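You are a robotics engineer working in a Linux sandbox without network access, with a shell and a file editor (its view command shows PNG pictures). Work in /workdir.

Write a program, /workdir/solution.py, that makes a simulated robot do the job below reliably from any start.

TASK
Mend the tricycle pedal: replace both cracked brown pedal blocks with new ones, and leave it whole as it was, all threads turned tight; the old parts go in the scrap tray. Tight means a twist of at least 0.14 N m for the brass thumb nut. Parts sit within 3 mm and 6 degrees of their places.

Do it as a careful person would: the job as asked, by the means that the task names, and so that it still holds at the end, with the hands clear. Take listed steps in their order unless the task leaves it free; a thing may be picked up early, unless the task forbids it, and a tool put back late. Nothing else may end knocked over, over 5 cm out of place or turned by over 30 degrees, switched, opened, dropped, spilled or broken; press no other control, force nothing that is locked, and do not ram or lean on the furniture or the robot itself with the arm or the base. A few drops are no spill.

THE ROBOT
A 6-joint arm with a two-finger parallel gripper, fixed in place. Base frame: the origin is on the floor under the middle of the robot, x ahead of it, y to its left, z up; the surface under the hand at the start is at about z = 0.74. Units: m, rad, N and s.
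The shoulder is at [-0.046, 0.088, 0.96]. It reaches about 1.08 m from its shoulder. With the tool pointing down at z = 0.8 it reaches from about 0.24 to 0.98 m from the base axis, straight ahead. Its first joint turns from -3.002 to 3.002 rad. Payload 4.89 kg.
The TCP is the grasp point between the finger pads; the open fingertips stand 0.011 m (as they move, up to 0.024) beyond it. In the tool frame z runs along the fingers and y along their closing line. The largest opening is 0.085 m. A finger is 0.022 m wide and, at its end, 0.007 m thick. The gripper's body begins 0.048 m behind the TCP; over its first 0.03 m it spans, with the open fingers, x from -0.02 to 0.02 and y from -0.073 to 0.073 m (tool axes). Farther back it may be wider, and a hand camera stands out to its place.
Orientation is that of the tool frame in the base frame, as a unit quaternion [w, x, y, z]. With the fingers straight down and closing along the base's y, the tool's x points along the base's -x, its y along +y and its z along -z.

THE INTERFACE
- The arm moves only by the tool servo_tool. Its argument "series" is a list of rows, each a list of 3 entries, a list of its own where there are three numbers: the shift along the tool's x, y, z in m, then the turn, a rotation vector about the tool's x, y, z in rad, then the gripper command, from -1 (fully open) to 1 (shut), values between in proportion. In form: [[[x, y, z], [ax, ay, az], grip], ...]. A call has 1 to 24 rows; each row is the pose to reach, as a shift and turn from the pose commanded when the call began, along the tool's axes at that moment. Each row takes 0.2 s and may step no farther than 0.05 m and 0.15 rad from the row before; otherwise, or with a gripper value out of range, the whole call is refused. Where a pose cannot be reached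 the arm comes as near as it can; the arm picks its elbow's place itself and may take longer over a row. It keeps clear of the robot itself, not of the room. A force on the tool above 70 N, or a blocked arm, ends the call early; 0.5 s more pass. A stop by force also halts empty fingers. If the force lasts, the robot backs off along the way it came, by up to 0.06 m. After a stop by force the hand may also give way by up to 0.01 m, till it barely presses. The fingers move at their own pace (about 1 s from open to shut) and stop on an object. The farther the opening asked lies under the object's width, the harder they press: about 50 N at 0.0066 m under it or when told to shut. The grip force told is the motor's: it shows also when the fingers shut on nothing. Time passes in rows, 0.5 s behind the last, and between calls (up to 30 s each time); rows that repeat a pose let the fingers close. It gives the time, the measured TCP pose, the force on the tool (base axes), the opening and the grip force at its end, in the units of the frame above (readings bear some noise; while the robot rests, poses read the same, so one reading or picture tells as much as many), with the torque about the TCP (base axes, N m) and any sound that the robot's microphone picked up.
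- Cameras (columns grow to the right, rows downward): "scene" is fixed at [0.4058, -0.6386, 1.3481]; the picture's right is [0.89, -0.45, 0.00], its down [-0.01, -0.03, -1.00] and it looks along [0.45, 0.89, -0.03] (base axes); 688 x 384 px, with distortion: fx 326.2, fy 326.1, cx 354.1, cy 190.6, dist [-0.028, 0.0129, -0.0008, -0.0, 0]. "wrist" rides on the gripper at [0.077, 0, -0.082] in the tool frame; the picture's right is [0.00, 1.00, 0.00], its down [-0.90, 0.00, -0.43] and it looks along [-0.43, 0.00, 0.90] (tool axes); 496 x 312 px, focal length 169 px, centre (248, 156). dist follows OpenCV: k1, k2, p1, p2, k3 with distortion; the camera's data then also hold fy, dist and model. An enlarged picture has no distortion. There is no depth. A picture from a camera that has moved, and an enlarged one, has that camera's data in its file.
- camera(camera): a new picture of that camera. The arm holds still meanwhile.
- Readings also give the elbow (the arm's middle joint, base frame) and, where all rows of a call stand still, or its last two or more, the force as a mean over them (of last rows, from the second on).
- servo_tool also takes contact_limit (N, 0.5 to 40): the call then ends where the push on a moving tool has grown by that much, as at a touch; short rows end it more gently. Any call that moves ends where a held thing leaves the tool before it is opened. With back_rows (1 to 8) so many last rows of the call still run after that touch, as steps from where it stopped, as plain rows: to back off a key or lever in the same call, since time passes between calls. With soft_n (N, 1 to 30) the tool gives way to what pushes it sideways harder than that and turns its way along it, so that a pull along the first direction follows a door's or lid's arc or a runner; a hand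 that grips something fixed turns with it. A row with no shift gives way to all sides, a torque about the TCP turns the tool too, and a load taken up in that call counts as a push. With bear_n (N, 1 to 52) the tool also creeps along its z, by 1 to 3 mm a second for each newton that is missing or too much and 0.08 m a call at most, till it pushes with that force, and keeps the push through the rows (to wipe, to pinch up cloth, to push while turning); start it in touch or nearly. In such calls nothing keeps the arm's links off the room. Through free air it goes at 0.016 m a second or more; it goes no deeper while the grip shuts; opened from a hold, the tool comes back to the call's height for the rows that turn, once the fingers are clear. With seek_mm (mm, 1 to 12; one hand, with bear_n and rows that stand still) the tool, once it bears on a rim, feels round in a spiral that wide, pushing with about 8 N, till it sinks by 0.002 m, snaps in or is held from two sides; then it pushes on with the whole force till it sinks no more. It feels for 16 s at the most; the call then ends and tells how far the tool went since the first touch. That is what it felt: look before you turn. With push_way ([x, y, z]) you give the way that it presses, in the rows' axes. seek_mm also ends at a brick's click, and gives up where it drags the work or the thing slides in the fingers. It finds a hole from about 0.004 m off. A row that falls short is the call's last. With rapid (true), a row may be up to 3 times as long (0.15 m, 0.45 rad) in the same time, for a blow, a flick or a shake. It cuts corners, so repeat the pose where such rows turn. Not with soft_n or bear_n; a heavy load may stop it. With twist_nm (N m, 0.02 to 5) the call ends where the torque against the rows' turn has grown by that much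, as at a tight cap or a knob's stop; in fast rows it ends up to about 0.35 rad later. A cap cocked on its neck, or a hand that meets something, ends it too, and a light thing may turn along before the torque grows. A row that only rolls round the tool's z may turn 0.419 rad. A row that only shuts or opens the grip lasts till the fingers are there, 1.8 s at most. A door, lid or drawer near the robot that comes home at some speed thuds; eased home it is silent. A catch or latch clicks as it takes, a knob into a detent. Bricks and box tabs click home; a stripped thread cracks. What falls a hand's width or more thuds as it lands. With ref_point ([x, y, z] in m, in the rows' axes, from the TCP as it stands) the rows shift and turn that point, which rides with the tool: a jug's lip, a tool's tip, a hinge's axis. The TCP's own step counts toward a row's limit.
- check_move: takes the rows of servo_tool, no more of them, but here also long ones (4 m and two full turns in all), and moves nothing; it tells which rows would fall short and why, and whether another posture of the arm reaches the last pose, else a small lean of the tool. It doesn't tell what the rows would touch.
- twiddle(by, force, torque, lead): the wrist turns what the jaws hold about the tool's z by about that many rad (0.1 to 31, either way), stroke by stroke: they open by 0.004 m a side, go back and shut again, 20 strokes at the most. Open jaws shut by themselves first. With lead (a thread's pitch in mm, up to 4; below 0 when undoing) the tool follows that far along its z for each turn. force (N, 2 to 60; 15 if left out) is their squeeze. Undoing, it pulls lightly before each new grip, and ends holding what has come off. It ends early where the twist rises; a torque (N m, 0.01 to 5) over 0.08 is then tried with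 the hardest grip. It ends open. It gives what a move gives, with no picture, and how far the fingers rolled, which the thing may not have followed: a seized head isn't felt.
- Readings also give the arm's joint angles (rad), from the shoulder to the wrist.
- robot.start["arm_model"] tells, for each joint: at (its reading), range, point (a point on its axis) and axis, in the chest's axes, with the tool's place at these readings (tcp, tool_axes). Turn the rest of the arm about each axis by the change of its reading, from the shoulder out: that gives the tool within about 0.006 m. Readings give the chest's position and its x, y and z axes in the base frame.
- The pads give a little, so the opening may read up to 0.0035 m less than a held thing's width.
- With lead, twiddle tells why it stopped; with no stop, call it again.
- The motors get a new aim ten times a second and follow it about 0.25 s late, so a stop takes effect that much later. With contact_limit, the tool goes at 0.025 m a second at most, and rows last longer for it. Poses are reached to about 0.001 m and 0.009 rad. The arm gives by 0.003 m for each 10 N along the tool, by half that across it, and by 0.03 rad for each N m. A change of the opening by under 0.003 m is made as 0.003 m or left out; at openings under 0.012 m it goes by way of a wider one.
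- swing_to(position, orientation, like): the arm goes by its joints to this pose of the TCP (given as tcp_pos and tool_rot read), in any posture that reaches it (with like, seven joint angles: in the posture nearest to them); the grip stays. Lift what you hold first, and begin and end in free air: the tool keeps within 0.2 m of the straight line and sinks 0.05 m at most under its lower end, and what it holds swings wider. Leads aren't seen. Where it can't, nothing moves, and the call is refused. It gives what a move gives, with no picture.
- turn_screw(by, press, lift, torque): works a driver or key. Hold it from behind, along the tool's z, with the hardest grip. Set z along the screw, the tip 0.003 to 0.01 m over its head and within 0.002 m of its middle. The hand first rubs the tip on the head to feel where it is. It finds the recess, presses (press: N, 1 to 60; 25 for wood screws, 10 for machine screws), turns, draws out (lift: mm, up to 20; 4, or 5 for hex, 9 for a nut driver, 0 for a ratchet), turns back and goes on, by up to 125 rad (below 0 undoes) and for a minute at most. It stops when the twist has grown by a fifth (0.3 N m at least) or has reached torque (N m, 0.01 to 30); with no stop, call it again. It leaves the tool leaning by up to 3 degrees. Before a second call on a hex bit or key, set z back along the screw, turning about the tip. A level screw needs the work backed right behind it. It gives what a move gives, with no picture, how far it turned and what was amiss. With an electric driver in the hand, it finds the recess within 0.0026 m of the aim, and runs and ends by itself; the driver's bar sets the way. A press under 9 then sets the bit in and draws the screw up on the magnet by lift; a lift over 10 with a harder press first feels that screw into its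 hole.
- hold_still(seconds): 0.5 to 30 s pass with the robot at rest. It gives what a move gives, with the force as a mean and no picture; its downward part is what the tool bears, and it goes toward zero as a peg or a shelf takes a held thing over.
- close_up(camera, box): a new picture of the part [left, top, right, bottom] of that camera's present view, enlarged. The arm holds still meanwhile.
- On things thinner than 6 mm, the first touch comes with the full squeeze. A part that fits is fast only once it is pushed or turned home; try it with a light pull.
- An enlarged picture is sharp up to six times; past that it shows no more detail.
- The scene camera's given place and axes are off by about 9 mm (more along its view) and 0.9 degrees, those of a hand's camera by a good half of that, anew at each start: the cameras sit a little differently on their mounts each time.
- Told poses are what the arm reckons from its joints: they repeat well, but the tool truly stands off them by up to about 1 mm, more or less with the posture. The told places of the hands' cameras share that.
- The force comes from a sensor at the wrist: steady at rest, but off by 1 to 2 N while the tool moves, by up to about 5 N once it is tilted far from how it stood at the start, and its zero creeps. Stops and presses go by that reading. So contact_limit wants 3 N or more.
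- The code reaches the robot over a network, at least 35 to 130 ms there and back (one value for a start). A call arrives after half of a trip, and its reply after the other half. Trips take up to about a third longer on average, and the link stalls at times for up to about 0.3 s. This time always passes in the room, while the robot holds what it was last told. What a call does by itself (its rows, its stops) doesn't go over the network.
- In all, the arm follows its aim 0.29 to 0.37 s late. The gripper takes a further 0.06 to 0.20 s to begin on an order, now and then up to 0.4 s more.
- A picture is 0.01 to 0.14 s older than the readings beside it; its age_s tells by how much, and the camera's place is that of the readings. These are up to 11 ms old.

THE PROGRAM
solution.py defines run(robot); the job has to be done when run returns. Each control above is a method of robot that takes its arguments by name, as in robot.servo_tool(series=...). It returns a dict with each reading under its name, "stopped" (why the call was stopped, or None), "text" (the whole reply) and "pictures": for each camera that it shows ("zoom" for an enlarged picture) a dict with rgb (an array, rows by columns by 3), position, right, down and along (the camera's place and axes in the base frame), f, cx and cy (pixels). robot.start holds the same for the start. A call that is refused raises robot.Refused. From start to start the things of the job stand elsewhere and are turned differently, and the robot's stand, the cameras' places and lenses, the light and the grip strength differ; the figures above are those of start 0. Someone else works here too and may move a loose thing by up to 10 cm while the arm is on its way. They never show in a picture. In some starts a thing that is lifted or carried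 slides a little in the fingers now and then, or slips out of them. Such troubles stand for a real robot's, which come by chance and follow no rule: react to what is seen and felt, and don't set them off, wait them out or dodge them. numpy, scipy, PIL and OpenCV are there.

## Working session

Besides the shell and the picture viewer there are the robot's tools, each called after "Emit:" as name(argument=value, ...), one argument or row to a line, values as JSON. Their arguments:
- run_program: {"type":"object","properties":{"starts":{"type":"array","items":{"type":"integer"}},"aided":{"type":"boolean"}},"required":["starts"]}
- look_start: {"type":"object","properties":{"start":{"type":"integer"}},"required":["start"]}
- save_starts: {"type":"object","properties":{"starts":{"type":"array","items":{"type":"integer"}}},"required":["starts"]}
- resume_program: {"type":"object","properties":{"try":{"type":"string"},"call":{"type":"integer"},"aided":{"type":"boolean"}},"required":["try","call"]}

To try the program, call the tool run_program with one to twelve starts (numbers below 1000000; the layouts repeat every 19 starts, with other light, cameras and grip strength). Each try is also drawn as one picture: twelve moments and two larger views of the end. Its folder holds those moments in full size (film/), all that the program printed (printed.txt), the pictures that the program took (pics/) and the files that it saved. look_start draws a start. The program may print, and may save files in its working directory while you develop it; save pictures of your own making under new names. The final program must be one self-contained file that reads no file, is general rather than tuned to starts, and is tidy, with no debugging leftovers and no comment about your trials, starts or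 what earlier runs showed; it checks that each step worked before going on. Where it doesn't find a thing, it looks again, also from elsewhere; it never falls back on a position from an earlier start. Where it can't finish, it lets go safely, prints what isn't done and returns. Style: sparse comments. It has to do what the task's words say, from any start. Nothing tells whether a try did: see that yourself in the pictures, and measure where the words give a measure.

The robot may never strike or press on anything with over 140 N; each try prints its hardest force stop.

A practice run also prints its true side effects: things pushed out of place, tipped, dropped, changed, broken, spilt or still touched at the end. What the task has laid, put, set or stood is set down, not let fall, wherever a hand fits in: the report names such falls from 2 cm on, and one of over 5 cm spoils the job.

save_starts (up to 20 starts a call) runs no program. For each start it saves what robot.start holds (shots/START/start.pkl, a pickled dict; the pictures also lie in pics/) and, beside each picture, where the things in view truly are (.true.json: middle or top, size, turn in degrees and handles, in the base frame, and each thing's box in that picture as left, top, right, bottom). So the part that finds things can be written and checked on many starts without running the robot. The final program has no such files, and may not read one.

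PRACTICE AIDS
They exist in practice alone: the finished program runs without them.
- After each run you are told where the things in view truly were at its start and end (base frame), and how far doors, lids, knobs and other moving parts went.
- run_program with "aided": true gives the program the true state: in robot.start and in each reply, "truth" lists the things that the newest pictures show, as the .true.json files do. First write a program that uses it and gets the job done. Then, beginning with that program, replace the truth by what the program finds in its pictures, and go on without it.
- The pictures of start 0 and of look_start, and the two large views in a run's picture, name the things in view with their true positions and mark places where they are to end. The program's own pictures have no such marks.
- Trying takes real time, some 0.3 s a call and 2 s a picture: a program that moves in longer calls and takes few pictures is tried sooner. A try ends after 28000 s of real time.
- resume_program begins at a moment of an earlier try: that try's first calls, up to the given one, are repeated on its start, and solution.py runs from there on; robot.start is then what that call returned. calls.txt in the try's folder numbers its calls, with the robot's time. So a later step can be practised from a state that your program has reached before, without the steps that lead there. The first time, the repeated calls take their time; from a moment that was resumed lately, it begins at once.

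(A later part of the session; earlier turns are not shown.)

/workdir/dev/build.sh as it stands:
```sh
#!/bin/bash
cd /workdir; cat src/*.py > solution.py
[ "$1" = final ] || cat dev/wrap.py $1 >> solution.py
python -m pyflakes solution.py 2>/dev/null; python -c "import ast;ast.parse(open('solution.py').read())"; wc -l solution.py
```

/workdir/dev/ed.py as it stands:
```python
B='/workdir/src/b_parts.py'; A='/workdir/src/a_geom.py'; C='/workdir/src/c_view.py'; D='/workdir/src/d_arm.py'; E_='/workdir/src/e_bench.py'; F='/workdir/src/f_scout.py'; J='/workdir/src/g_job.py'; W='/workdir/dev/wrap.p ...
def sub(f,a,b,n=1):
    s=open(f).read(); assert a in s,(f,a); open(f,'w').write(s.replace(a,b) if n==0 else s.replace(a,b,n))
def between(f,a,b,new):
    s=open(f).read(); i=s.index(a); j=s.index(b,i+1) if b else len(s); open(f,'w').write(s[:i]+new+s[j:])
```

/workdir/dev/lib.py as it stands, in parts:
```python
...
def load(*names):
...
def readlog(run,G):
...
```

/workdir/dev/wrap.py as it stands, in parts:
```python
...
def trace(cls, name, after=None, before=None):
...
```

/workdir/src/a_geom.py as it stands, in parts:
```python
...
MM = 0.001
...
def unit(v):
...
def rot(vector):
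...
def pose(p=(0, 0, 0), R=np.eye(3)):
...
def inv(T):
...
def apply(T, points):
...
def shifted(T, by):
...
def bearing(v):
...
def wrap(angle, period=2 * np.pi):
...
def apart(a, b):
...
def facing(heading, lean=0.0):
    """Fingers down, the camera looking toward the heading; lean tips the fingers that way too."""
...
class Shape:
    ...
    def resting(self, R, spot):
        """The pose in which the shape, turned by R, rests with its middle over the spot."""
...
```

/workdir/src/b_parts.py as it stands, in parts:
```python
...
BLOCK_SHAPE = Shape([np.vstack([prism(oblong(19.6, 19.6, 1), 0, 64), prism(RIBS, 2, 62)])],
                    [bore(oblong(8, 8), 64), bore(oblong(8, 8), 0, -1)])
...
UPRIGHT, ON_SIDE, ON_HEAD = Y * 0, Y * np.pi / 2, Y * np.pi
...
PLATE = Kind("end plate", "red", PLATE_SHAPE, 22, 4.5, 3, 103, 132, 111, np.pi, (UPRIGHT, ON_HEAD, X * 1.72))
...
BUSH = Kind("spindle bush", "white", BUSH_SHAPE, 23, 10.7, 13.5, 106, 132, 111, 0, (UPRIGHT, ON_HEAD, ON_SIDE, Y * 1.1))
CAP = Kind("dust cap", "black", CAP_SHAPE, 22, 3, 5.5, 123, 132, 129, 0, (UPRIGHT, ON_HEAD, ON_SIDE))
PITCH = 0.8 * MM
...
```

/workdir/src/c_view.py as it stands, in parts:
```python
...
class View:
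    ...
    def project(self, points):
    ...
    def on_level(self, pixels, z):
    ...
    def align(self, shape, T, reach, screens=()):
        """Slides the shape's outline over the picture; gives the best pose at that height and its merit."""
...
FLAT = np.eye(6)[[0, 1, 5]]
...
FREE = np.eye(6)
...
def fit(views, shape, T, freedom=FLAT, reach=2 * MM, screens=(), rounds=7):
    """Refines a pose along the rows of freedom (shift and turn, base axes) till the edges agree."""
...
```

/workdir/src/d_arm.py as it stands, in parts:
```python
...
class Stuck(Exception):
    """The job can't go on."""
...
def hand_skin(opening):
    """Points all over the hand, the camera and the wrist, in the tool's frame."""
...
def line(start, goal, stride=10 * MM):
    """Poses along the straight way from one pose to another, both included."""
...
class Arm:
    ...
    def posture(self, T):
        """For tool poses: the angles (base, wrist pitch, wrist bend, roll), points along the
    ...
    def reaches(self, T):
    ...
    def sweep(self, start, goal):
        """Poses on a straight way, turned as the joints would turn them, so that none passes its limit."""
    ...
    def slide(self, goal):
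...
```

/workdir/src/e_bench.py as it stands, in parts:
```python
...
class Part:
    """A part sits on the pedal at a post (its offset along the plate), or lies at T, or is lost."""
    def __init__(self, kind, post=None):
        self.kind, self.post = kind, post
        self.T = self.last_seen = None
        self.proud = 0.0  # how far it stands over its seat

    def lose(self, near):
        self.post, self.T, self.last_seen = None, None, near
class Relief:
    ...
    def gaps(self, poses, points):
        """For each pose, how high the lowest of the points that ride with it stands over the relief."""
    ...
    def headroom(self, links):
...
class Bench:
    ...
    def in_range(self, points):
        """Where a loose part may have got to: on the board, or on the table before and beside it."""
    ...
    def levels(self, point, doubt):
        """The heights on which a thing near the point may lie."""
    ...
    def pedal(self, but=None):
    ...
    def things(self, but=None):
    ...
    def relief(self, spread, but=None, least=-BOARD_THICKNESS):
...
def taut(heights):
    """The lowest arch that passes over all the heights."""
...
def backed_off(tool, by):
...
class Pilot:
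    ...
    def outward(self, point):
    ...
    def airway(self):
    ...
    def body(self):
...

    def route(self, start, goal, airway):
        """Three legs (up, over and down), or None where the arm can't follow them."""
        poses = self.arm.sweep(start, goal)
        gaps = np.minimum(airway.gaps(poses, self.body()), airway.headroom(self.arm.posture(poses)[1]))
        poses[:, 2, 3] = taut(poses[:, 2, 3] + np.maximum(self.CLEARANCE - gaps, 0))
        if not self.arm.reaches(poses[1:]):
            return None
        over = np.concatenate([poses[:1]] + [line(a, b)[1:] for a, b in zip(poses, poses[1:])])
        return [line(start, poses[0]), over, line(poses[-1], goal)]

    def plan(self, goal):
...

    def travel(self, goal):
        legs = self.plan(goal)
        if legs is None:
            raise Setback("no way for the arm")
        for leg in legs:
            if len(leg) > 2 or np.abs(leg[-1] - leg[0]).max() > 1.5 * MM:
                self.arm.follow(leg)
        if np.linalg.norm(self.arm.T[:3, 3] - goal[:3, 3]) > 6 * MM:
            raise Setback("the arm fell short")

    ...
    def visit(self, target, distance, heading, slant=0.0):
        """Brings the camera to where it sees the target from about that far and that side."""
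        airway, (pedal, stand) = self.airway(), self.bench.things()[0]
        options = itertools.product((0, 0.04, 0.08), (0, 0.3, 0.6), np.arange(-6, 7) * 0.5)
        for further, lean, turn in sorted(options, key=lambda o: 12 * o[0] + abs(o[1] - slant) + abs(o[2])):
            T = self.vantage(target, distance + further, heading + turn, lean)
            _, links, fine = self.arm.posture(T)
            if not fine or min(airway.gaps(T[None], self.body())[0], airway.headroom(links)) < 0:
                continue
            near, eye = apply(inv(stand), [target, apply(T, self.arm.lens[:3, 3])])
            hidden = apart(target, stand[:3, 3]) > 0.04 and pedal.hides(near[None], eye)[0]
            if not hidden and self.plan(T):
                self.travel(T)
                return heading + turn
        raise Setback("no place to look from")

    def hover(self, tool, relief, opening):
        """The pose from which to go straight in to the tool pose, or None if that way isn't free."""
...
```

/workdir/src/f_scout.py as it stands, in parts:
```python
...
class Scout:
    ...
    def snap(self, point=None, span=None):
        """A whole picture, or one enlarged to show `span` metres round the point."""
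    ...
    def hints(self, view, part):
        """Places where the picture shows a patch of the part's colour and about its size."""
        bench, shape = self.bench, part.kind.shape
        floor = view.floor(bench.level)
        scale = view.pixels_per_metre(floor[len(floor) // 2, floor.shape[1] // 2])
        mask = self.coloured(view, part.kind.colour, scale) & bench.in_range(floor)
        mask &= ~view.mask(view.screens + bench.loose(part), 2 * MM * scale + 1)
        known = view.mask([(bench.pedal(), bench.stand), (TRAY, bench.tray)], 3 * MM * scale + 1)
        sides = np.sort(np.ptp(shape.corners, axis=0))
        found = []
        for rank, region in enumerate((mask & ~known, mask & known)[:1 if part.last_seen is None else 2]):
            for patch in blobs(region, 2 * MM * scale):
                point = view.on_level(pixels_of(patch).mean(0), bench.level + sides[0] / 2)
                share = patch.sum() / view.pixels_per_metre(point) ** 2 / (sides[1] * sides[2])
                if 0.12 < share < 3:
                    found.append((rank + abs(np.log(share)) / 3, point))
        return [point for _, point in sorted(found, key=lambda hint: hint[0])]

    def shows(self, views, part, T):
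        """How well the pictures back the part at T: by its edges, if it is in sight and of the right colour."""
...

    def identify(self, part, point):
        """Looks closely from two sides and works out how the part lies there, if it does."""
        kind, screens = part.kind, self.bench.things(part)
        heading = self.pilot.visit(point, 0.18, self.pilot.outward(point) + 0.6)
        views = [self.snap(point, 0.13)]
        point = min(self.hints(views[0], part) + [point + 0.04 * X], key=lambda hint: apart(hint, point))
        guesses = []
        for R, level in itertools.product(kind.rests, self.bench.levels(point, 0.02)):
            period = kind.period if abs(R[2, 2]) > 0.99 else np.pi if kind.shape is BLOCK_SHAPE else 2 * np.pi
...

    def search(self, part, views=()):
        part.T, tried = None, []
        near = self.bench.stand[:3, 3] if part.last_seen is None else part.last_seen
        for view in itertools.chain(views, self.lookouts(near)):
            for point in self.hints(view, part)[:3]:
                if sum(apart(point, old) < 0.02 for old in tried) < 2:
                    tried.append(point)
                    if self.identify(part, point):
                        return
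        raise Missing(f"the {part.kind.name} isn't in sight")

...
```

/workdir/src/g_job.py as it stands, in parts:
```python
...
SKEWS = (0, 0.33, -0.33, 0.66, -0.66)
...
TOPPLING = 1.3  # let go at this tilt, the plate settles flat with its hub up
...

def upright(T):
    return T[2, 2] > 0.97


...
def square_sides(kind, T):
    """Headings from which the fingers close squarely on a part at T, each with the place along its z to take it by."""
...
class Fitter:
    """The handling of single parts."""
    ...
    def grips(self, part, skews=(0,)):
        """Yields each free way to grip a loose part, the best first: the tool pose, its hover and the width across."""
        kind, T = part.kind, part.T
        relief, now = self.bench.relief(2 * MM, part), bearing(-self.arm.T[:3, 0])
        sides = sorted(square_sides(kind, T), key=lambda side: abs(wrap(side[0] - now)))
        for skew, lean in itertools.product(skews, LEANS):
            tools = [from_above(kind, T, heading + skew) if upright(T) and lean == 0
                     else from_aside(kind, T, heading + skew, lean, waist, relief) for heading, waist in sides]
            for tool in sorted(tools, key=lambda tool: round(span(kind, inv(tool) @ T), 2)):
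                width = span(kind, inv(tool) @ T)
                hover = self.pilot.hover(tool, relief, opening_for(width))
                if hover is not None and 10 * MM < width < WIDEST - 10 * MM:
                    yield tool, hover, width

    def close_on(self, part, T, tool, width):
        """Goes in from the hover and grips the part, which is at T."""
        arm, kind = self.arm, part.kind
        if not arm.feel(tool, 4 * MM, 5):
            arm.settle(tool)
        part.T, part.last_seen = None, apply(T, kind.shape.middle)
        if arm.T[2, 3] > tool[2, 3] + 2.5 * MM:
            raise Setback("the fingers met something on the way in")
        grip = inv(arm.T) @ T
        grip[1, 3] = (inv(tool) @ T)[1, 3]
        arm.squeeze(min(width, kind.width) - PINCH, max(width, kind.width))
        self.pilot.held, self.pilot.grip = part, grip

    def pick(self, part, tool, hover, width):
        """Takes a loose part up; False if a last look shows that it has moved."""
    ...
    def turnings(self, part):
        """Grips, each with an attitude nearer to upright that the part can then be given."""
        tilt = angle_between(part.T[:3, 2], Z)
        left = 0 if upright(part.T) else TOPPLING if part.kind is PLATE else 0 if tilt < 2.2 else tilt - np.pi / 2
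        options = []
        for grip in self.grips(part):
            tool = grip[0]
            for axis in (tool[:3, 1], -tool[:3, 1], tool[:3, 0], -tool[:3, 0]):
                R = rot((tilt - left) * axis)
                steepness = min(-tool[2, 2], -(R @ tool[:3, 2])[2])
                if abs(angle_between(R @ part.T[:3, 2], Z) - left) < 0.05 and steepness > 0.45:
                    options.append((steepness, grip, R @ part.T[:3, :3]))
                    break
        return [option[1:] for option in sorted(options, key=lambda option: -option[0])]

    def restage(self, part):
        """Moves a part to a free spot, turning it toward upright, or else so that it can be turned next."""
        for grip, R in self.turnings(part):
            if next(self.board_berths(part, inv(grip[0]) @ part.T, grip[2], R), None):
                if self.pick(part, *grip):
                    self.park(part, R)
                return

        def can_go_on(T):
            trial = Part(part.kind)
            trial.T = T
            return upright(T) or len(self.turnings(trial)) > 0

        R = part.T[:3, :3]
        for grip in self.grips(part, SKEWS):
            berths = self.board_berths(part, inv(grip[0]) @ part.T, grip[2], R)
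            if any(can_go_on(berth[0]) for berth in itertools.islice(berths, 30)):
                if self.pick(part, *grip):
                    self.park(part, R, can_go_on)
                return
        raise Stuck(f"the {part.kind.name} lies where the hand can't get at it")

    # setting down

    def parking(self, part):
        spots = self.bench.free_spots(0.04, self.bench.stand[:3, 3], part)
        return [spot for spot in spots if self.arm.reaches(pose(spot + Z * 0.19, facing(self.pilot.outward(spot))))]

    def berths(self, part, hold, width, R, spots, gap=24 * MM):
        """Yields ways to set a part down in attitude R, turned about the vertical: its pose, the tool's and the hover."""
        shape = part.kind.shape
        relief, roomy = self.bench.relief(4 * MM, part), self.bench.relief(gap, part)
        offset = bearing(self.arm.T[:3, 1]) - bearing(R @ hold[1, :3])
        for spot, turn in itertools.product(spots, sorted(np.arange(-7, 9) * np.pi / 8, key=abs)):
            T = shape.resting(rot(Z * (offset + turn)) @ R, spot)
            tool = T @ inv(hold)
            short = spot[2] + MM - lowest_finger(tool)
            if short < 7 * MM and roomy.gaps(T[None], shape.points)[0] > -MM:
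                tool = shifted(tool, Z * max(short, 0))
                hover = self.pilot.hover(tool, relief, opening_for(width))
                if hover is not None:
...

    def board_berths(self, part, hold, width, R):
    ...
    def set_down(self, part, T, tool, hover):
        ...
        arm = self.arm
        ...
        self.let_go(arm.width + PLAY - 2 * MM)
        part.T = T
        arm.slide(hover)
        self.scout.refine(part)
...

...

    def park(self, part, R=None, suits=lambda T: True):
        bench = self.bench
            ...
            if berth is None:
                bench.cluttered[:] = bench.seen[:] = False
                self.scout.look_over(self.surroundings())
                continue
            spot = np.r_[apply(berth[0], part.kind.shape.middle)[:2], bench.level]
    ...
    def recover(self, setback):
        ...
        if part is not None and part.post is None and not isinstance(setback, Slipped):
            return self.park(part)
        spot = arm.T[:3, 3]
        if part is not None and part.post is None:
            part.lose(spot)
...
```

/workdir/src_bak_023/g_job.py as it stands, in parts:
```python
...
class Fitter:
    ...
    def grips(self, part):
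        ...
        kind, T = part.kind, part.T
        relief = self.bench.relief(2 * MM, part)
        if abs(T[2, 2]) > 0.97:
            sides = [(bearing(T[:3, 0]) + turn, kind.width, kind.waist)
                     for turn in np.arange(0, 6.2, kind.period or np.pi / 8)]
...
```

View /workdir/dev/m.png

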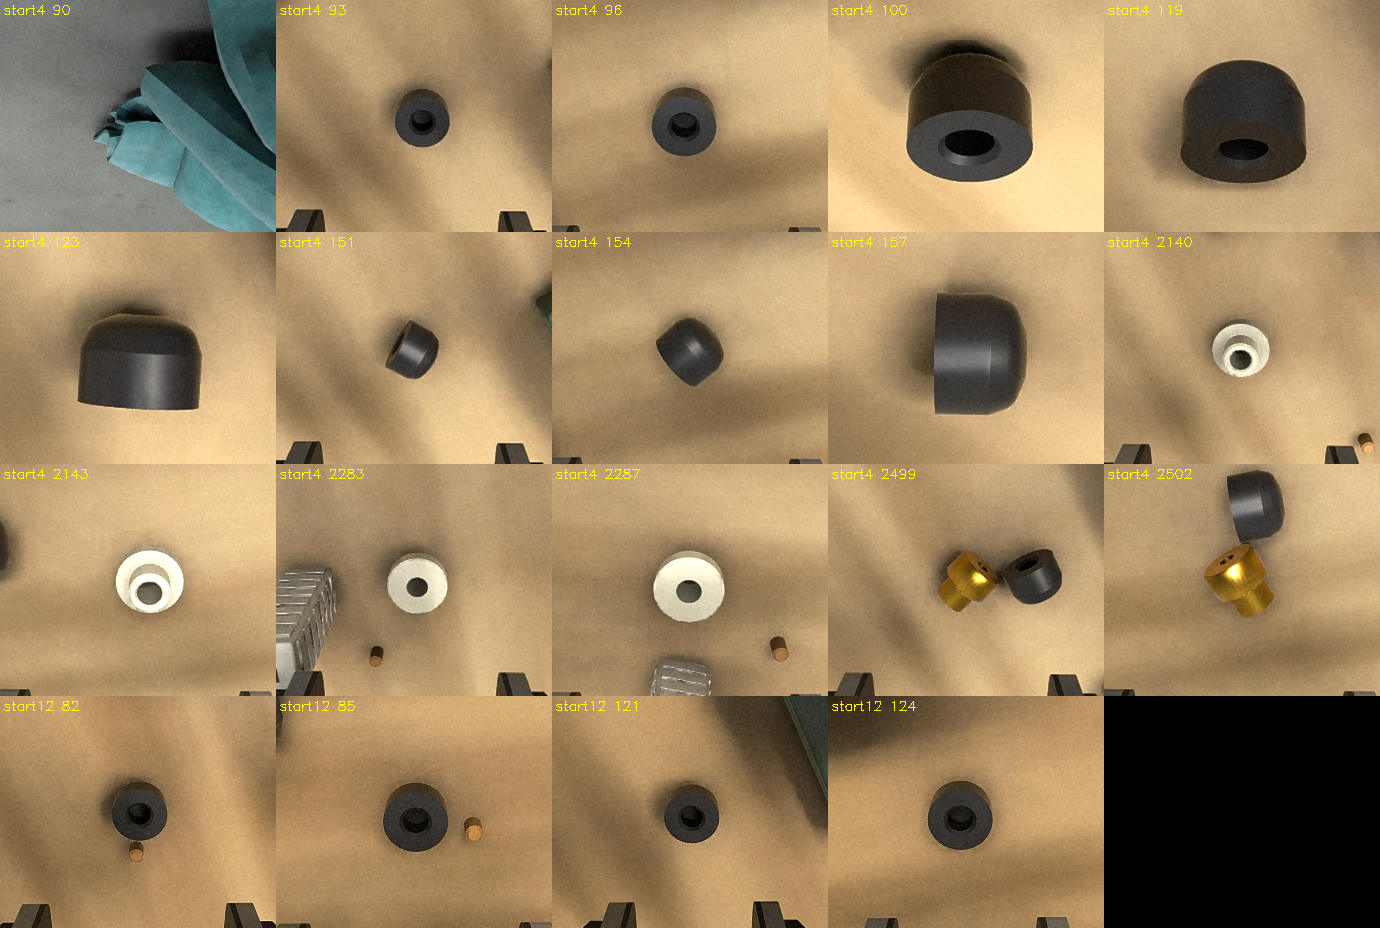

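```bash
cd /workdir/runs && grep -v feel 024_start12/trace.txt | grep -B6 -A4 "passed its limit" | cut -c1-190; sed -n '2485,2491p' 024_start12/calls.txt | cut -c1-260; cd ../dev;  python show.py 024_start12 3 1 c2470:2500
```

```text
[2376 3269.8] set_down True tool z [-0.42 -0.12 -0.9 ] at [0.2864 0.5638 0.7575] tilt 0.0 err [-0.6 -0.2  0.5] true tilt 0
[2376 3269.8] pick spindle bush tool z [ 0.  0. -1.] y [-0.96 -0.27  0.  ] width 22
[2380 3276.0] refine spindle bush True at [0.286  0.5646 0.7575] tilt 0.0 err [-1.   0.6  0.5] true tilt 0 0.57
[2399 3300.6] refine spindle bush True at [0.2865 0.5633 0.7575] tilt 0.0 err [-0.5  0.3  0.5] true tilt 0 0.58
[2399 3300.6] set_down True tool z [-0.  0. -1.] at [0.2864 0.5638 0.7575] tilt 0.0 err [-0.6  0.8  0.5] true tilt 0
[2482 3427.1] DROP thumb nut 1.05 0.03
[2489 3437.2]   . servo_tool stopped: stopped in row 3: the force on the tool passed its limit at  heard: None [0.2424 0.6694 0.8905] [ 5.2 -0.2  0.8] 0.0512
[2498 3453.8] identify thumb nut [0.331 0.765 0.758] True at [0.3309 0.7647 0.7585] tilt 73.3 err [-1.1 -0.3 -0.5] true tilt 71 0.71
[2498 3453.8] == restage thumb nut
[2498 3453.8] pick thumb nut tool z [ 0.  0. -1.] y [-0.11  0.99  0.  ] width 24
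[2501 3458.1] refine thumb nut True at [0.3307 0.7645 0.7585] tilt 73.3 err [-1.3 -0.5 -0.5] true tilt 71 0.52
2485 3432.1 s hold_still
2486 3433.2 s servo_tool
2487 3434.2 s servo_tool
2488 3435.9 s servo_tool
2489 3437.2 s servo_tool
2490 3438.8 s servo_tool
2491 3441.8 s servo_tool
```

View /workdir/dev/m.png

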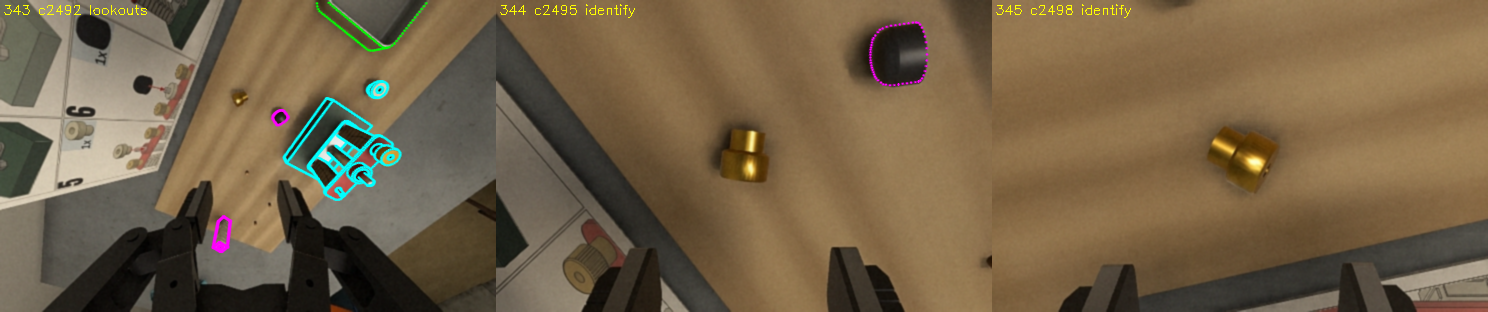

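```bash
cd /workdir/dev && cat > t21.py <<'E'
from lib import *
G=load(); globals().update(G)
class R: pass
r=R(); r.start=pickle.load(open('/workdir/shots/12/start.pkl','rb'))
f=Fitter(r); L=readlog('024_start12',G)
l=[l for l in L if l['call']==2492][0]; b=l['bench']; b.seen,b.cluttered=l['cells']; f.bench=f.pilot.bench=b
arm=f.arm; arm.opening=arm.width=0.05
part=b.parts[5]; print([(p.kind.name,p.post) for p in b.parts]); print('lookout',l['T'])
for spot in f.parking(part)[3:25]:
  out=f.pilot.outward(spot)
  for turn in [2.0,-2.0,2.6,-2.6,1.3,-1.3]:
    T=pose(spot+Z*0.06,facing(out+turn,-1.05))
    if not(arm.reaches(T) and f.pilot.hover(T,b.relief(0.01),0.04) is not None): continue
    arm.T=backed_off(T,0.04); got=[]
    f.pilot.travel=lambda T: got.append(T)
    near=np.r_[T[:2,3],b.level]; h=f.pilot.outward(near)
    try: f.pilot.visit(near+0.05*rot(Z*h)[:,0],0.3,h)
    except Setback: continue
    legs=f.pilot.plan(got[0]); P=np.concatenate(legs)
    d=np.linalg.norm(P[:,:3,3]-(0.2424,0.6694,0.8905),axis=1)
    if d.min()<0.04: print(spot,turn,len(legs),[len(x) for x in legs],d.min().round(3),d.argmin(),got[0][:3,3],arm.posture(arm.T)[0],arm.posture(got[0])[0])
E
python t21.py
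```

```text
[('old block', -0.032), ('old block', 0.032), ('new block', None), ('new block', None), ('end plate', 0.0), ('thumb nut', None), ('thumb nut', 0.032), ('spindle bush', None), ('dust cap', None)]
lookout [[ 0.9641 -0.2656  0.002   0.2831]
 [-0.2656 -0.9641 -0.0003  0.7687]
 [ 0.002  -0.0003 -1.      0.9459]
 [ 0.      0.      0.      1.    ]]
[0.2979 0.7653 0.749 ] 1.3 6 [3, 16, 10, 10, 43, 2] 0.007 22 [0.3029 0.7802 0.9454] [ 1.3853  0.5816  2.5037 -0.885 ] [ 1.1044 -0.      1.5708 -0.165 ]
```

```bash
cd /workdir/dev && cat >> t21.py <<'E'
    if d.min()<0.04:
        ped=apply(b.stand,b.pedal().points); air=f.pilot.airway()
        for k,T in enumerate(P[:42:2]):
            sk=apply(T,hand_skin(0.05)); print(k*2,T[:3,3].round(3),T[:3,2].round(2),round(air.gaps(T[None],hand_skin(0.05))[0]*1000),round(cKDTree(ped).query(sk)[0].min()*1000))
E
python t21.py | tail -22
```

```text
[0.2979 0.7653 0.749 ] 1.3 6 [3, 16, 10, 10, 43, 2] 0.007 22 [0.3029 0.7802 0.9454] [ 1.3853  0.5816  2.5037 -0.885 ] [ 1.1044 -0.      1.5708 -0.165 ]
0 [0.269 0.784 0.829] [ 0.73 -0.47 -0.5 ] 4 56
2 [0.269 0.784 0.84 ] [ 0.73 -0.47 -0.5 ] 15 59
4 [0.267 0.776 0.846] [ 0.73 -0.47 -0.5 ] 21 54
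6 [0.263 0.761 0.858] [ 0.73 -0.47 -0.5 ] 33 42
8 [0.258 0.745 0.87 ] [ 0.73 -0.47 -0.5 ] 44 28
10 [0.254 0.73  0.881] [ 0.73 -0.47 -0.5 ] 25 22
12 [0.25  0.715 0.893] [ 0.73 -0.47 -0.5 ] 21 22
14 [0.246 0.699 0.905] [ 0.73 -0.47 -0.5 ] 25 16
16 [0.242 0.684 0.914] [ 0.73 -0.47 -0.5 ] 15 17
18 [0.238 0.668 0.914] [ 0.73 -0.47 -0.5 ] 15 17
20 [0.238 0.668 0.905] [ 0.73 -0.47 -0.5 ] 6 9
22 [0.238 0.668 0.886] [ 0.73 -0.47 -0.5 ] -13 0
24 [0.238 0.668 0.867] [ 0.73 -0.47 -0.5 ] -32 0
26 [0.238 0.668 0.848] [ 0.73 -0.47 -0.5 ] -51 0
28 [0.238 0.668 0.829] [ 0.73 -0.47 -0.5 ] -70 0
30 [0.238 0.668 0.838] [ 0.73 -0.47 -0.5 ] -61 0
32 [0.238 0.668 0.857] [ 0.73 -0.47 -0.5 ] -42 0
34 [0.238 0.668 0.876] [ 0.73 -0.47 -0.5 ] -23 0
36 [0.238 0.668 0.895] [ 0.73 -0.47 -0.5 ] -4 2
38 [0.238 0.668 0.914] [ 0.73 -0.47 -0.5 ] 15 17
40 [0.239 0.671 0.917] [ 0.71 -0.47 -0.52] 17 18
```

```bash
cd /workdir/dev && cat > p7.py <<'E'
from ed import *
between(E_,"    def route(","    def travel(",'''    def shortfall(self, poses, airway):
        """How far each pose has to be raised for the hand, its load and the arm to be well clear."""
        gaps = np.minimum(airway.gaps(poses, self.body()), airway.headroom(self.arm.posture(poses)[1]))
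        return np.maximum(self.CLEARANCE - gaps, 0)

    def route(self, start, goal, airway):
        """Three legs (up, over and down), or None where the arm can't follow them."""
        poses = self.arm.sweep(start, goal)
        poses[:, 2, 3] = taut(poses[:, 2, 3] + self.shortfall(poses, airway))
        if not self.arm.reaches(poses[1:]):
            return None
        over = np.concatenate([poses[:1]] + [line(a, b)[1:] for a, b in zip(poses, poses[1:])])
        return [line(start, poses[0]), over, line(poses[-1], goal)]

    def plan(self, goal):
        """The direct way, or else one by a pose high up and nearer to the robot."""
        start, airway = self.arm.T, self.airway()
        legs = self.route(start, goal, airway)
        for T in (start, goal):
            if legs is None:
                via = shifted(T, 0.12 * unit((self.arm.hub - T[:3, 3]) * (1, 1, 0)))
                via = shifted(via, Z * self.shortfall(via[None], airway)[0])
                first, second = self.route(start, via, airway), self.route(via, goal, airway)
                legs = first + second if first and second else None
        return legs

''')
sub(E_,'''            _, links, fine = self.arm.posture(T)
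            if not fine or min(airway.gaps(T[None], self.body())[0], airway.headroom(links)) < 0:
''','''            if not self.arm.reaches(T) or self.shortfall(T[None], airway)[0] > self.CLEARANCE:
''')
sub(E_,"        self.proud = 0.0  # how far it stands over its seat\n","        self.proud = 0.0  # how far it stands over its seat\n        self.fumbles = 0\n")
sub(B,'22, 3, 5.5, 123, 132, 129, 0, (UPRIGHT, ON_HEAD, ON_SIDE))','22, 3, 9, 123, 132, 129, 0, (UPRIGHT, ON_HEAD, ON_SIDE, Y * 2))')
sub(F,"found.append((rank + abs(np.log(share)) / 3, point))","off = 0 if part.last_seen is None else apart(point, part.last_seen)\n                    found.append((rank + abs(np.log(share)) / 3 + 4 * off, point))")
between(F,"    def identify(","    def search(",'''    def resting_poses(self, view, part, point):
        """For each way in which the part may lie at the point, the pose that suits the picture best."""
        kind, screens = part.kind, self.bench.things(part)
        for R, level in itertools.product(kind.rests, self.bench.levels(point, 0.02)):
            period = kind.period if abs(R[2, 2]) > 0.99 else np.pi if kind.shape is BLOCK_SHAPE else 2 * np.pi
            for quarter in np.arange(0, max(period, 0.1) - 0.01, np.pi / 2):
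                tried = []
                for yaw in quarter + np.arange(8 if period else 1) * np.pi / 16:
                    T = kind.shape.resting(rot(Z * yaw) @ R, np.r_[point[:2], level])
                    middle = apply(T, kind.shape.middle)
                    T = shifted(T, view.on_level(view.project(point), middle[2]) - middle)
                    tried.append(view.align(kind.shape, T, 0.02, screens))
                for T, _ in sorted(tried, key=lambda found: -found[1])[:2]:
                    yield fit([view], kind.shape, T, FLAT, 3 * MM, screens)

    def identify(self, part, point):
        """Looks closely from three sides and works out how the part lies there, if it does."""
        shape, screens = part.kind.shape, self.bench.things(part)
        heading = self.pilot.visit(point, 0.18, self.pilot.outward(point))
        views = [self.snap(point, 0.13)]

        def merit(T):
            return self.shows(views, part, T)

        point = min(self.hints(views[0], part) + [point + 0.04 * X], key=lambda hint: apart(hint, point))
        poses = list(self.resting_poses(views[0], part, point))
        best = max(poses, key=merit)
        if merit(best) < self.SURE - 0.12:
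            return False
        point = apply(best, shape.middle)
        for turn in (-0.9, 0.9):
            self.pilot.visit(point, 0.18, heading + turn, 0.6)
            views.append(self.snap(point, 0.05 + part.kind.size))
        best = max((fit(views, shape, T, FLAT, 4 * MM, screens) for T in poses), key=merit)
        askew = fit(views, shape, best, FREE, 4 * MM, screens, 12)
        if merit(best) < min(merit(askew) - 0.12, 0.62):
            best = askew
        if merit(best) < self.SURE + 0.1 or not self.bench.in_range(apply(best, shape.middle)):
            return False
        part.T = best
        return True

''')
sub(J,"relief, now = self.bench.relief(2 * MM, part), bearing(-self.arm.T[:3, 0])\n        sides = sorted(square_sides(kind, T), key=lambda side: abs(wrap(side[0] - now)))",
      "relief = self.bench.relief(2 * MM, part)\n        wished = self.pilot.outward(T[:3, 3]) + 1.1 * part.fumbles\n        sides = sorted(square_sides(kind, T), key=lambda side: abs(wrap(side[0] - wished)))")
sub(J,'''        if arm.T[2, 3] > tool[2, 3] + 2.5 * MM:
''','''        if arm.T[2, 3] > tool[2, 3] + 2.5 * MM:
            part.fumbles += 1
''')
sub(J,"left = 0 if upright(part.T) else TOPPLING if part.kind is PLATE else 0 if tilt < 2.2 else tilt - np.pi / 2",
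      "left = 0 if upright(part.T) else TOPPLING if part.kind is PLATE else 0 if tilt < 2.2 else tilt - 1.72")
between(J,"    def restage(","    # setting down",'''    def restaging(self, part):
        """A grip, the attitude in which to set the part down, and a test for the pose that it is then to have."""
        for grip, R in self.turnings(part):
            if next(self.board_berths(part, inv(grip[0]) @ part.T, grip[2], R), None):
                return grip, R, anywhere

        def can_go_on(T):
            trial = Part(part.kind)
            trial.T = T
            return upright(T) or len(self.turnings(trial)) > 2

        for grip in self.grips(part, SKEWS):
            berths = self.board_berths(part, inv(grip[0]) @ part.T, grip[2], part.T[:3, :3])
            if any(can_go_on(berth[0]) for berth in itertools.islice(berths, 30)):
                return grip, part.T[:3, :3], can_go_on
        raise Stuck(f"the {part.kind.name} lies where the hand can't get at it")

    def restage(self, part):
        """Moves a part to a free spot, turning it toward upright, or else so that it can be turned next."""
        grip, R, suits = self.restaging(part)
        if self.pick(part, *grip):
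            self.park(part, R, suits)
            part.lose(part.last_seen)

''')
sub(J,"def upright(T):","def anywhere(_):\n    return True\n\n\ndef upright(T):")
sub(J,"suits=lambda T: True","suits=anywhere")
sub(J,"                bench.cluttered[:] = bench.seen[:] = False\n","                bench.cluttered[:] = bench.seen[:] = False\n                suits = anywhere\n")
sub(J,"short < 7 * MM","short < 10 * MM")
sub(J,"        part.T = T\n        arm.slide(hover)","        part.T, part.last_seen = T, apply(T, part.kind.shape.middle)\n        arm.slide(hover)")
sub(J,"            return self.park(part)\n        spot","            self.park(part)\n            return part.lose(part.last_seen)\n        spot")
E
python p7.py && ./build.sh dev/e14.py && grep -n "last_seen" ../src/*.py | cut -c1-170
```

```text
1860 solution.py
../src/e_bench.py:10:        self.T = self.last_seen = None
../src/e_bench.py:15:        self.post, self.T, self.last_seen = None, None, near
../src/f_scout.py:240:        for rank, region in enumerate((mask & ~known, mask & known)[:1 if part.last_seen is None else 2]):
../src/f_scout.py:245:                    off = 0 if part.last_seen is None else apart(point, part.last_seen)
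../src/f_scout.py:309:        near = self.bench.stand[:3, 3] if part.last_seen is None else part.last_seen
../src/g_job.py:86:        part.T, part.last_seen = None, apply(T, kind.shape.middle)
../src/g_job.py:160:            part.lose(part.last_seen)
../src/g_job.py:197:        part.T, part.last_seen = T, apply(T, part.kind.shape.middle)
../src/g_job.py:406:            return part.lose(part.last_seen)
```

```bash
cd /workdir/dev && sed -i "s/> 2600/> 1600/" wrap.py && ./build.sh dev/e14.py && cat > tr.sh <<'E'
#!/bin/bash
# tr.sh RUN pattern
grep -E "$2" /workdir/runs/$1*/trace.txt | sed -E 's/ +/ /g; s/dust |spindle |thumb |end |new //; s/^\[ ?([0-9]+) [0-9.]+\]/\1/; s/at \[[^]]*\] //; s/ y \[[^]]*\]//; s/tool z //; s/True //; s/err \[[^]]*\] //' | cut -c1-${3:-110}
E
chmod +x tr.sh
```

```text
1860 solution.py
```

Emit:
run_program(
  starts=[4,12],
  aided=true,
)

```text
start 4: the program ran to its end; ended at 1268 s after 806 calls; force stops 0; side effects: none; picture: runs/025_start4/film.png
truly, at the start (base frame, m): new white pedal block middle [0.69, 0.582, 0.781], turned 125.0 degrees; new white pedal block middle [0.639, 0.477, 0.781], turned -11.0 degrees; red end plate middle [0.615, 0.35, 0.858], turned -90.0 degrees; nylon spindle bush middle [0.615, 0.35, 0.863], turned -90.0 degrees; brass thumb nut middle [0.615, 0.382, 0.865], turned -90.0 degrees; brass thumb nut middle [0.615, 0.318, 0.865], turned -90.0 degrees; black dust cap middle [0.615, 0.35, 0.88], turned -90.0 degrees; cracked brown pedal block middle [0.615, 0.382, 0.82], turned -90.0 degrees; cracked brown pedal block middle [0.615, 0.318, 0.82], turned -90.0 degrees; scrap tray top [0.69, 0.145, 0.753], turned -90.0 degrees; pedal stand middle [0.615, 0.35, 0.815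], turned -90.0 degrees; scrap tray middle [0.69, 0.145, 0.763], turned -90.0 degrees; pedal board middle [0.68, 0.35, 0.749], turned -90.0 degrees
truly, at the end (base frame, m): new white pedal block middle [0.69, 0.582, 0.781], turned 125.0 degrees; new white pedal block middle [0.639, 0.477, 0.781], turned -11.0 degrees; red end plate middle [0.615, 0.35, 0.858], turned -90.0 degrees; nylon spindle bush middle [0.71, 0.352, 0.757], turned 8.0 degrees; brass thumb nut middle [0.615, 0.382, 0.865], turned -90.0 degrees; brass thumb nut middle [0.75, 0.314, 0.759], turned 62.0 degrees; black dust cap middle [0.6, 0.241, 0.757], turned -125.0 degrees; cracked brown pedal block middle [0.615, 0.382, 0.82], turned -90.0 degrees; cracked brown pedal block middle [0.615, 0.318, 0.82], turned -90.0 degrees; scrap tray top [0.69, 0.145, 0.753], turned -90.0 degrees; pedal board middle [0.68, 0.35, 0.749], turned -90.0 degrees; pedal stand middle [0.615, 0.35, 0.815], turned -90.0 degrees; scrap tray middle [0.69, 0.145, 0.763], turned -90.0 degrees; pedal leaflet middle [0.948, 0.423, 0.873], turned -89.0 degrees
^^^^^^^^^^^^^^^^^^
  File "solution.py", line 592, in follow
    if not self.run_through(rows + [poses[-1]]):
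           ~~~~~~~~~~~~~~~~^^^^^^^^^^^^^^^^^^^^
  File "solution.py", line 579, in run_through
    self.servo([np.r_[T[:3, 3], rotvec(T[:3, :3])] for T in steps], **options)
    ~~~~~~~~~~^^^^^^^^^^^^^^^^^^^^^^^^^^^^^^^^^^^^^^^^^^^^^^^^^^^^^^^^^^^^^^^^
  File "solution.py", line 573, in servo
    self.note(self.robot.servo_tool(series=series, **options))
    ~~~~~~~~~^^^^^^^^^^^^^^^^^^^^^^^^^^^^^^^^^^^^^^^^^^^^^^^^^
  File "solution.py", line 522, in note
    raise Slipped("nothing between the fingers")
<run_path>.Slipped: nothing between the fingers
[ 806 1267.5] cpu 90 pictures 130

start 12: the program ran to its end; ended at 1310 s after 851 calls; force stops 0; side effects: none; picture: runs/025_start12/film.png
truly, at the start (base frame, m): new white pedal block middle [0.13, 0.725, 0.781], turned -108.0 degrees; new white pedal block middle [0.088, 0.877, 0.781], turned 32.0 degrees; red end plate middle [0.223, 0.647, 0.858], turned -45.0 degrees; nylon spindle bush middle [0.223, 0.647, 0.863], turned -45.0 degrees; brass thumb nut middle [0.2, 0.67, 0.865], turned -45.0 degrees; brass thumb nut middle [0.245, 0.624, 0.865], turned -45.0 degrees; black dust cap middle [0.223, 0.647, 0.88], turned -45.0 degrees; cracked brown pedal block middle [0.2, 0.67, 0.82], turned -45.0 degrees; cracked brown pedal block middle [0.245, 0.624, 0.82], turned -45.0 degrees; scrap tray top [0.421, 0.555, 0.753], turned -45.0 degrees; pedal stand middle [0.223, 0.647, 0.815], turned -45.0 degrees; scrap tray middle [0.421, 0.555, 0.763], turned -45.0 degrees; pedal board middle [0.269, 0.693, 0.749], turned -45.0 degrees
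truly, at the end (base frame, m): new white pedal block middle [0.13, 0.725, 0.781], turned -108.0 degrees; new white pedal block middle [0.088, 0.877, 0.781], turned 32.0 degrees; red end plate middle [0.223, 0.647, 0.858], turned -45.0 degrees; nylon spindle bush middle [0.223, 0.647, 0.863], turned -45.0 degrees; brass thumb nut middle [0.2, 0.67, 0.865], turned -45.0 degrees; black dust cap middle [0.273, 0.558, 0.757], turned 58.0 degrees; cracked brown pedal block middle [0.2, 0.67, 0.82], turned -45.0 degrees; cracked brown pedal block middle [0.245, 0.624, 0.82], turned -45.0 degrees; scrap tray top [0.421, 0.555, 0.753], turned -45.0 degrees; pedal stand middle [0.223, 0.647, 0.815], turned -45.0 degrees; scrap tray middle [0.421, 0.555, 0.763], turned -45.0 degrees; pedal board middle [0.269, 0.693, 0.749], turned -45.0 degrees; pedal leaflet middle [0.462, 0.877, 0.873], turned -45.0 degrees
~~~~~~~~~~~~~^^^^^
  File "solution.py", line 592, in follow
    if not self.run_through(rows + [poses[-1]]):
           ~~~~~~~~~~~~~~~~^^^^^^^^^^^^^^^^^^^^
  File "solution.py", line 579, in run_through
    self.servo([np.r_[T[:3, 3], rotvec(T[:3, :3])] for T in steps], **options)
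    ~~~~~~~~~~^^^^^^^^^^^^^^^^^^^^^^^^^^^^^^^^^^^^^^^^^^^^^^^^^^^^^^^^^^^^^^^^
  File "solution.py", line 573, in servo
    self.note(self.robot.servo_tool(series=series, **options))
    ~~~~~~~~~^^^^^^^^^^^^^^^^^^^^^^^^^^^^^^^^^^^^^^^^^^^^^^^^^
  File "solution.py", line 522, in note
    raise Slipped("nothing between the fingers")
<run_path>.Slipped: nothing between the fingers
[ 851 1310.0] cpu 87 pictures 168
```

```bash
cd /workdir/dev && for r in 025_start4 025_start12; do echo $r; ./tr.sh $r "DROP|identify|pick|Trying|STUCK|refine.*False|left the" 90| tail -n +3; done
```

```text
025_start4
74 DROP cap 1.05 0.03
94 identify cap [0.602 0.242 0.757] tilt 180.0 true tilt 180 0.78
94 pick cap [ 0.64 0.47 -0.61] width 22
Trying again: no way for the arm
98 pick cap [ 0.64 0.47 -0.61] width 22
Trying again: no way for the arm
102 pick cap [ 0.64 0.47 -0.61] width 22
Trying again: no way for the arm
106 pick cap [ 0.64 0.47 -0.61] width 22
Trying again: no way for the arm
110 pick cap [ 0.64 0.47 -0.61] width 22
Trying again: no way for the arm
114 pick cap [ 0.64 0.47 -0.61] width 22
Trying again: no way for the arm
118 pick cap [ 0.64 0.47 -0.61] width 22
Trying again: no way for the arm
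122 pick cap [ 0.64 0.47 -0.61] width 22
Trying again: no way for the arm
126 pick cap [ 0.64 0.47 -0.61] width 22
Trying again: no way for the arm
130 pick cap [ 0.64 0.47 -0.61] width 22
Trying again: no way for the arm
STUCK cap too many setbacks
152 pick bush [ 0. 0. -1.] width 22
170 DROP bush 0.3 0.15
187 identify bush [0.762 0.37 0.757] tilt 180.0 true tilt 180 0.73
187 pick bush [-0.08 0.79 -0.61] width 22
229 identify bush [0.571 0.461 0.757] tilt 63.0 true tilt 64 0.78
229 pick bush [ 0. 0. -1.] width 22
269 identify bush [0.708 0.353 0.757] tilt 63.0 true tilt 64 0.79
269 pick bush [-0.23 0.42 -0.88] width 22
309 identify bush [0.71 0.352 0.757] tilt 0.0 true tilt 0 0.65
309 pick bush [ 0. 0. -1.] width 22
324 DROP bush 0.7 0.09
338 identify bush [0.716 0.39 0.757] tilt 90.0 true tilt 90 0.71
338 pick bush [ 0. 0. -1.] width 22
342 refine bush False None 0.0
355 identify bush [0.728 0.448 0.757] tilt 63.0 true tilt 64 0.77
355 pick bush [ 0.47 -0.07 -0.88] width 21
367 . servo_tool stopped: stopped in row 1: the held thing left the tool; the commande hea
Trying again: nothing between the fingers
384 identify bush [0.728 0.447 0.757] tilt 63.0 true tilt 64 0.79
384 pick bush [ 0.47 -0.07 -0.88] width 21
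Trying again: nothing between the fingers
413 identify bush [0.729 0.447 0.757] tilt 63.0 true tilt 64 0.77
413 pick bush [ 0.45 -0.15 -0.88] width 22
Trying again: nothing between the fingers
442 identify bush [0.734 0.452 0.757] tilt 63.0 true tilt 64 0.77
442 pick bush [ 0.32 -0.36 -0.88] width 22
484 identify bush [0.712 0.352 0.757] tilt 0.0 true tilt 0 0.66
484 pick bush [ 0. 0. -1.] width 22
591 DROP nut 1.05 0.03
609 identify nut [0.741 0.406 0.758] tilt 90.0 true tilt 90 0.63
609 pick nut [-0.01 0.71 -0.7 ] width 19
650 identify nut [0.696 0.426 0.758] tilt 0.0 true tilt 0 0.71
650 pick nut [ 0. 0. -1.] width 19
667 DROP nut 0.3 0.15
684 identify nut [0.758 0.305 0.758] tilt 73.3 true tilt 68 0.74
684 pick nut [ 0. 0. -1.] width 19
Trying again: nothing between the fingers
713 identify nut [0.764 0.306 0.758] tilt 90.0 true tilt 90 0.71
713 pick nut [ 0. 0. -1.] width 19
749 identify nut [0.71 0.291 0.758] tilt 90.0 true tilt 90 0.7
749 pick nut [-0.33 -0.51 -0.8 ] width 19
790 identify nut [0.71 0.291 0.758] tilt 0.0 true tilt 0 0.73
790 pick nut [ 0. 0. -1.] width 19
806 . servo_tool stopped: stopped in row 2: the held thing left the tool; the commande hea
025_start12
74 DROP cap 1.05 0.03
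92 identify cap [0.274 0.751 0.757] tilt 180.0 true tilt 180 0.72
92 pick cap [ 0.7 -0.37 -0.61] width 22
117 refine cap False None 0.1
130 identify cap [0.288 0.586 0.757] tilt 180.0 true tilt 180 0.7
130 pick cap [-0.58 0.55 -0.61] width 22
156 refine cap False None 0.24
169 identify cap [0.303 0.584 0.757] tilt 180.0 true tilt 180 0.7
169 pick cap [-0.74 0.28 -0.61] width 22
195 refine cap False None 0.27
208 identify cap [0.301 0.578 0.757] tilt 180.0 true tilt 180 0.7
208 pick cap [ 0.29 0.74 -0.61] width 22
236 refine cap False None 0.09
251 identify cap [0.286 0.586 0.757] False None 0.33
254 identify cap [0.459 0.592 0.757] False None 0.0
Trying again: no place to look from
269 identify cap [0.279 0.531 0.757] tilt 180.0 true tilt 180 0.69
269 pick cap [-0.58 0.55 -0.61] width 21
295 refine cap False None 0.26
308 identify cap [0.303 0.581 0.757] tilt 180.0 true tilt 180 0.71
308 pick cap [-0.74 0.3 -0.61] width 22
335 refine cap False None 0.21
348 identify cap [0.302 0.585 0.757] tilt 180.0 true tilt 180 0.69
348 pick cap [-0.75 0.27 -0.61] width 22
375 refine cap False None 0.27
388 identify cap [0.3 0.58 0.757] tilt 180.0 true tilt 180 0.7
388 pick cap [-0.74 0.28 -0.61] width 21
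414 refine cap False None 0.24
427 identify cap [0.303 0.579 0.757] tilt 180.0 true tilt 180 0.69
427 pick cap [-0.75 0.28 -0.61] width 22
452 refine cap False None 0.25
465 identify cap [0.301 0.578 0.757] tilt 180.0 true tilt 180 0.69
465 pick cap [-0.75 0.27 -0.61] width 22
491 refine cap False None 0.27
505 identify cap [0.305 0.581 0.757] tilt 180.0 true tilt 180 0.71
505 pick cap [-0.75 0.27 -0.61] width 22
532 refine cap False None 0.22
545 identify cap [0.301 0.578 0.757] tilt 180.0 true tilt 180 0.7
545 pick cap [-0.75 0.27 -0.61] width 22
571 refine cap False None 0.22
584 identify cap [0.305 0.579 0.757] tilt 180.0 true tilt 180 0.68
584 pick cap [ 0.5 0.5 -0.7] width 22
589 refine cap False None 0.4
602 identify cap [0.307 0.581 0.757] tilt 180.0 true tilt 180 0.7
602 pick cap [-0.67 0.25 -0.7 ] width 22
606 refine cap False None 0.22
Trying again: no good hold on the cap
623 identify cap [0.307 0.58 0.757] tilt 180.0 true tilt 180 0.7
623 pick cap [-0.67 0.24 -0.7 ] width 22
628 refine cap False None 0.23
643 identify cap [0.306 0.581 0.757] tilt 180.0 true tilt 180 0.69
643 pick cap [ 0.49 0.51 -0.7 ] width 22
667 refine cap False None 0.08
681 identify cap [0.269 0.723 0.757] tilt 180.0 true tilt 180 0.74
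681 pick cap [-0.71 0.35 -0.61] width 22
707 refine cap False None 0.28
720 identify cap [0.303 0.578 0.757] tilt 180.0 true tilt 180 0.7
720 pick cap [-0.74 0.29 -0.61] width 21
747 refine cap False None 0.26
760 identify cap [0.303 0.585 0.757] tilt 180.0 true tilt 180 0.7
760 pick cap [-0.74 0.3 -0.61] width 22
787 refine cap False None 0.23
801 identify cap [0.306 0.582 0.757] tilt 180.0 true tilt 180 0.7
801 pick cap [-0.75 0.26 -0.61] width 22
821 . servo_tool stopped: stopped in row 10: the held thing left the tool; the command hea
Trying again: nothing between the fingers
837 identify cap [0.279 0.557 0.757] tilt 0.0 true tilt 0 0.95
837 pick cap [ 0. 0. -1.] width 21
851 . servo_tool stopped: stopped in row 2: the held thing left the tool; the commande hea
```

```bash
cd /workdir/dev && awk '/^\[ (35[5-9]|3[6-9].|4[0-6].|68.|69.|70.|71.) /' ../runs/025_start4/trace.txt | cut -c1-175; python show.py 025_start4 4 0.75 c356:362 c385:391 c414:420 c443:449 c685:690
```

```text
[ 355  565.7] identify spindle bush [0.728 0.448 0.757] True at [0.7296 0.446  0.7587] tilt 63.0 err [-0.4 -0.  -0.3] true tilt 64 0.77
[ 355  565.7] == restage spindle bush
[ 355  565.7] pick spindle bush tool z [ 0.47 -0.07 -0.88] y [0.14 0.99 0.  ] width 21
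[ 361  576.0] refine spindle bush True at [0.7283 0.4463 0.7587] tilt 63.0 err [-1.7  0.3 -0.3] true tilt 64 0.81
[ 367  584.9]   . servo_tool stopped: stopped in row 1: the held thing left the tool; the commande heard: None [0.7162 0.4482 0.7902] [-1.5 -0.9 -1. ] 0.0176
[ 384  607.7] identify spindle bush [0.728 0.447 0.757] True at [0.7299 0.4459 0.7587] tilt 63.0 err [-0.1 -0.1 -0.3] true tilt 64 0.79
[ 384  607.7] == restage spindle bush
[ 384  607.7] pick spindle bush tool z [ 0.47 -0.07 -0.88] y [0.14 0.99 0.  ] width 21
[ 390  618.3] refine spindle bush True at [0.73   0.4472 0.7587] tilt 63.0 err [ 0.   1.2 -0.3] true tilt 64 0.74
[ 413  649.9] identify spindle bush [0.729 0.447 0.757] True at [0.7311 0.4465 0.7587] tilt 63.0 err [ 0.1  0.5 -0.3] true tilt 64 0.77
[ 413  649.9] == restage spindle bush
[ 413  649.9] pick spindle bush tool z [ 0.45 -0.15 -0.88] y [0.32 0.95 0.  ] width 22
[ 419  660.8] refine spindle bush True at [0.7301 0.4464 0.7587] tilt 63.0 err [-0.9  0.4 -0.3] true tilt 64 0.85
[ 442  693.1] identify spindle bush [0.734 0.452 0.757] True at [0.7343 0.45   0.7587] tilt 63.0 err [-0.7  0.  -0.3] true tilt 64 0.77
[ 442  693.1] == restage spindle bush
[ 442  693.1] pick spindle bush tool z [ 0.32 -0.36 -0.88] y [0.75 0.66 0.  ] width 22
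[ 448  705.1] refine spindle bush True at [0.7331 0.4497 0.7587] tilt 63.0 err [-1.9 -0.3 -0.3] true tilt 64 0.78
[ 684 1077.7] identify thumb nut [0.758 0.305 0.758] True at [0.7573 0.3049 0.7581] tilt 73.3 err [-0.7 -0.1 -0.9] true tilt 68 0.74
[ 684 1077.7] == restage thumb nut
[ 684 1077.7] pick thumb nut tool z [ 0.  0. -1.] y [-0.24  0.97  0.  ] width 19
[ 688 1085.6] refine thumb nut True at [0.7574 0.3046 0.7581] tilt 73.3 err [-0.6 -0.4 -0.9] true tilt 68 0.54
[ 713 1119.5] identify thumb nut [0.764 0.306 0.758] True at [0.7619 0.3056 0.7579] tilt 90.0 err [-0.1  0.6 -1.1] true tilt 90 0.71
[ 713 1119.5] == restage thumb nut
[ 713 1119.5] pick thumb nut tool z [ 0.  0. -1.] y [-0.23  0.97  0.  ] width 19
[ 717 1127.3] refine thumb nut True at [0.762  0.3053 0.7579] tilt 90.0 err [ 0.   0.3 -1.1] true tilt 90 0.64
```

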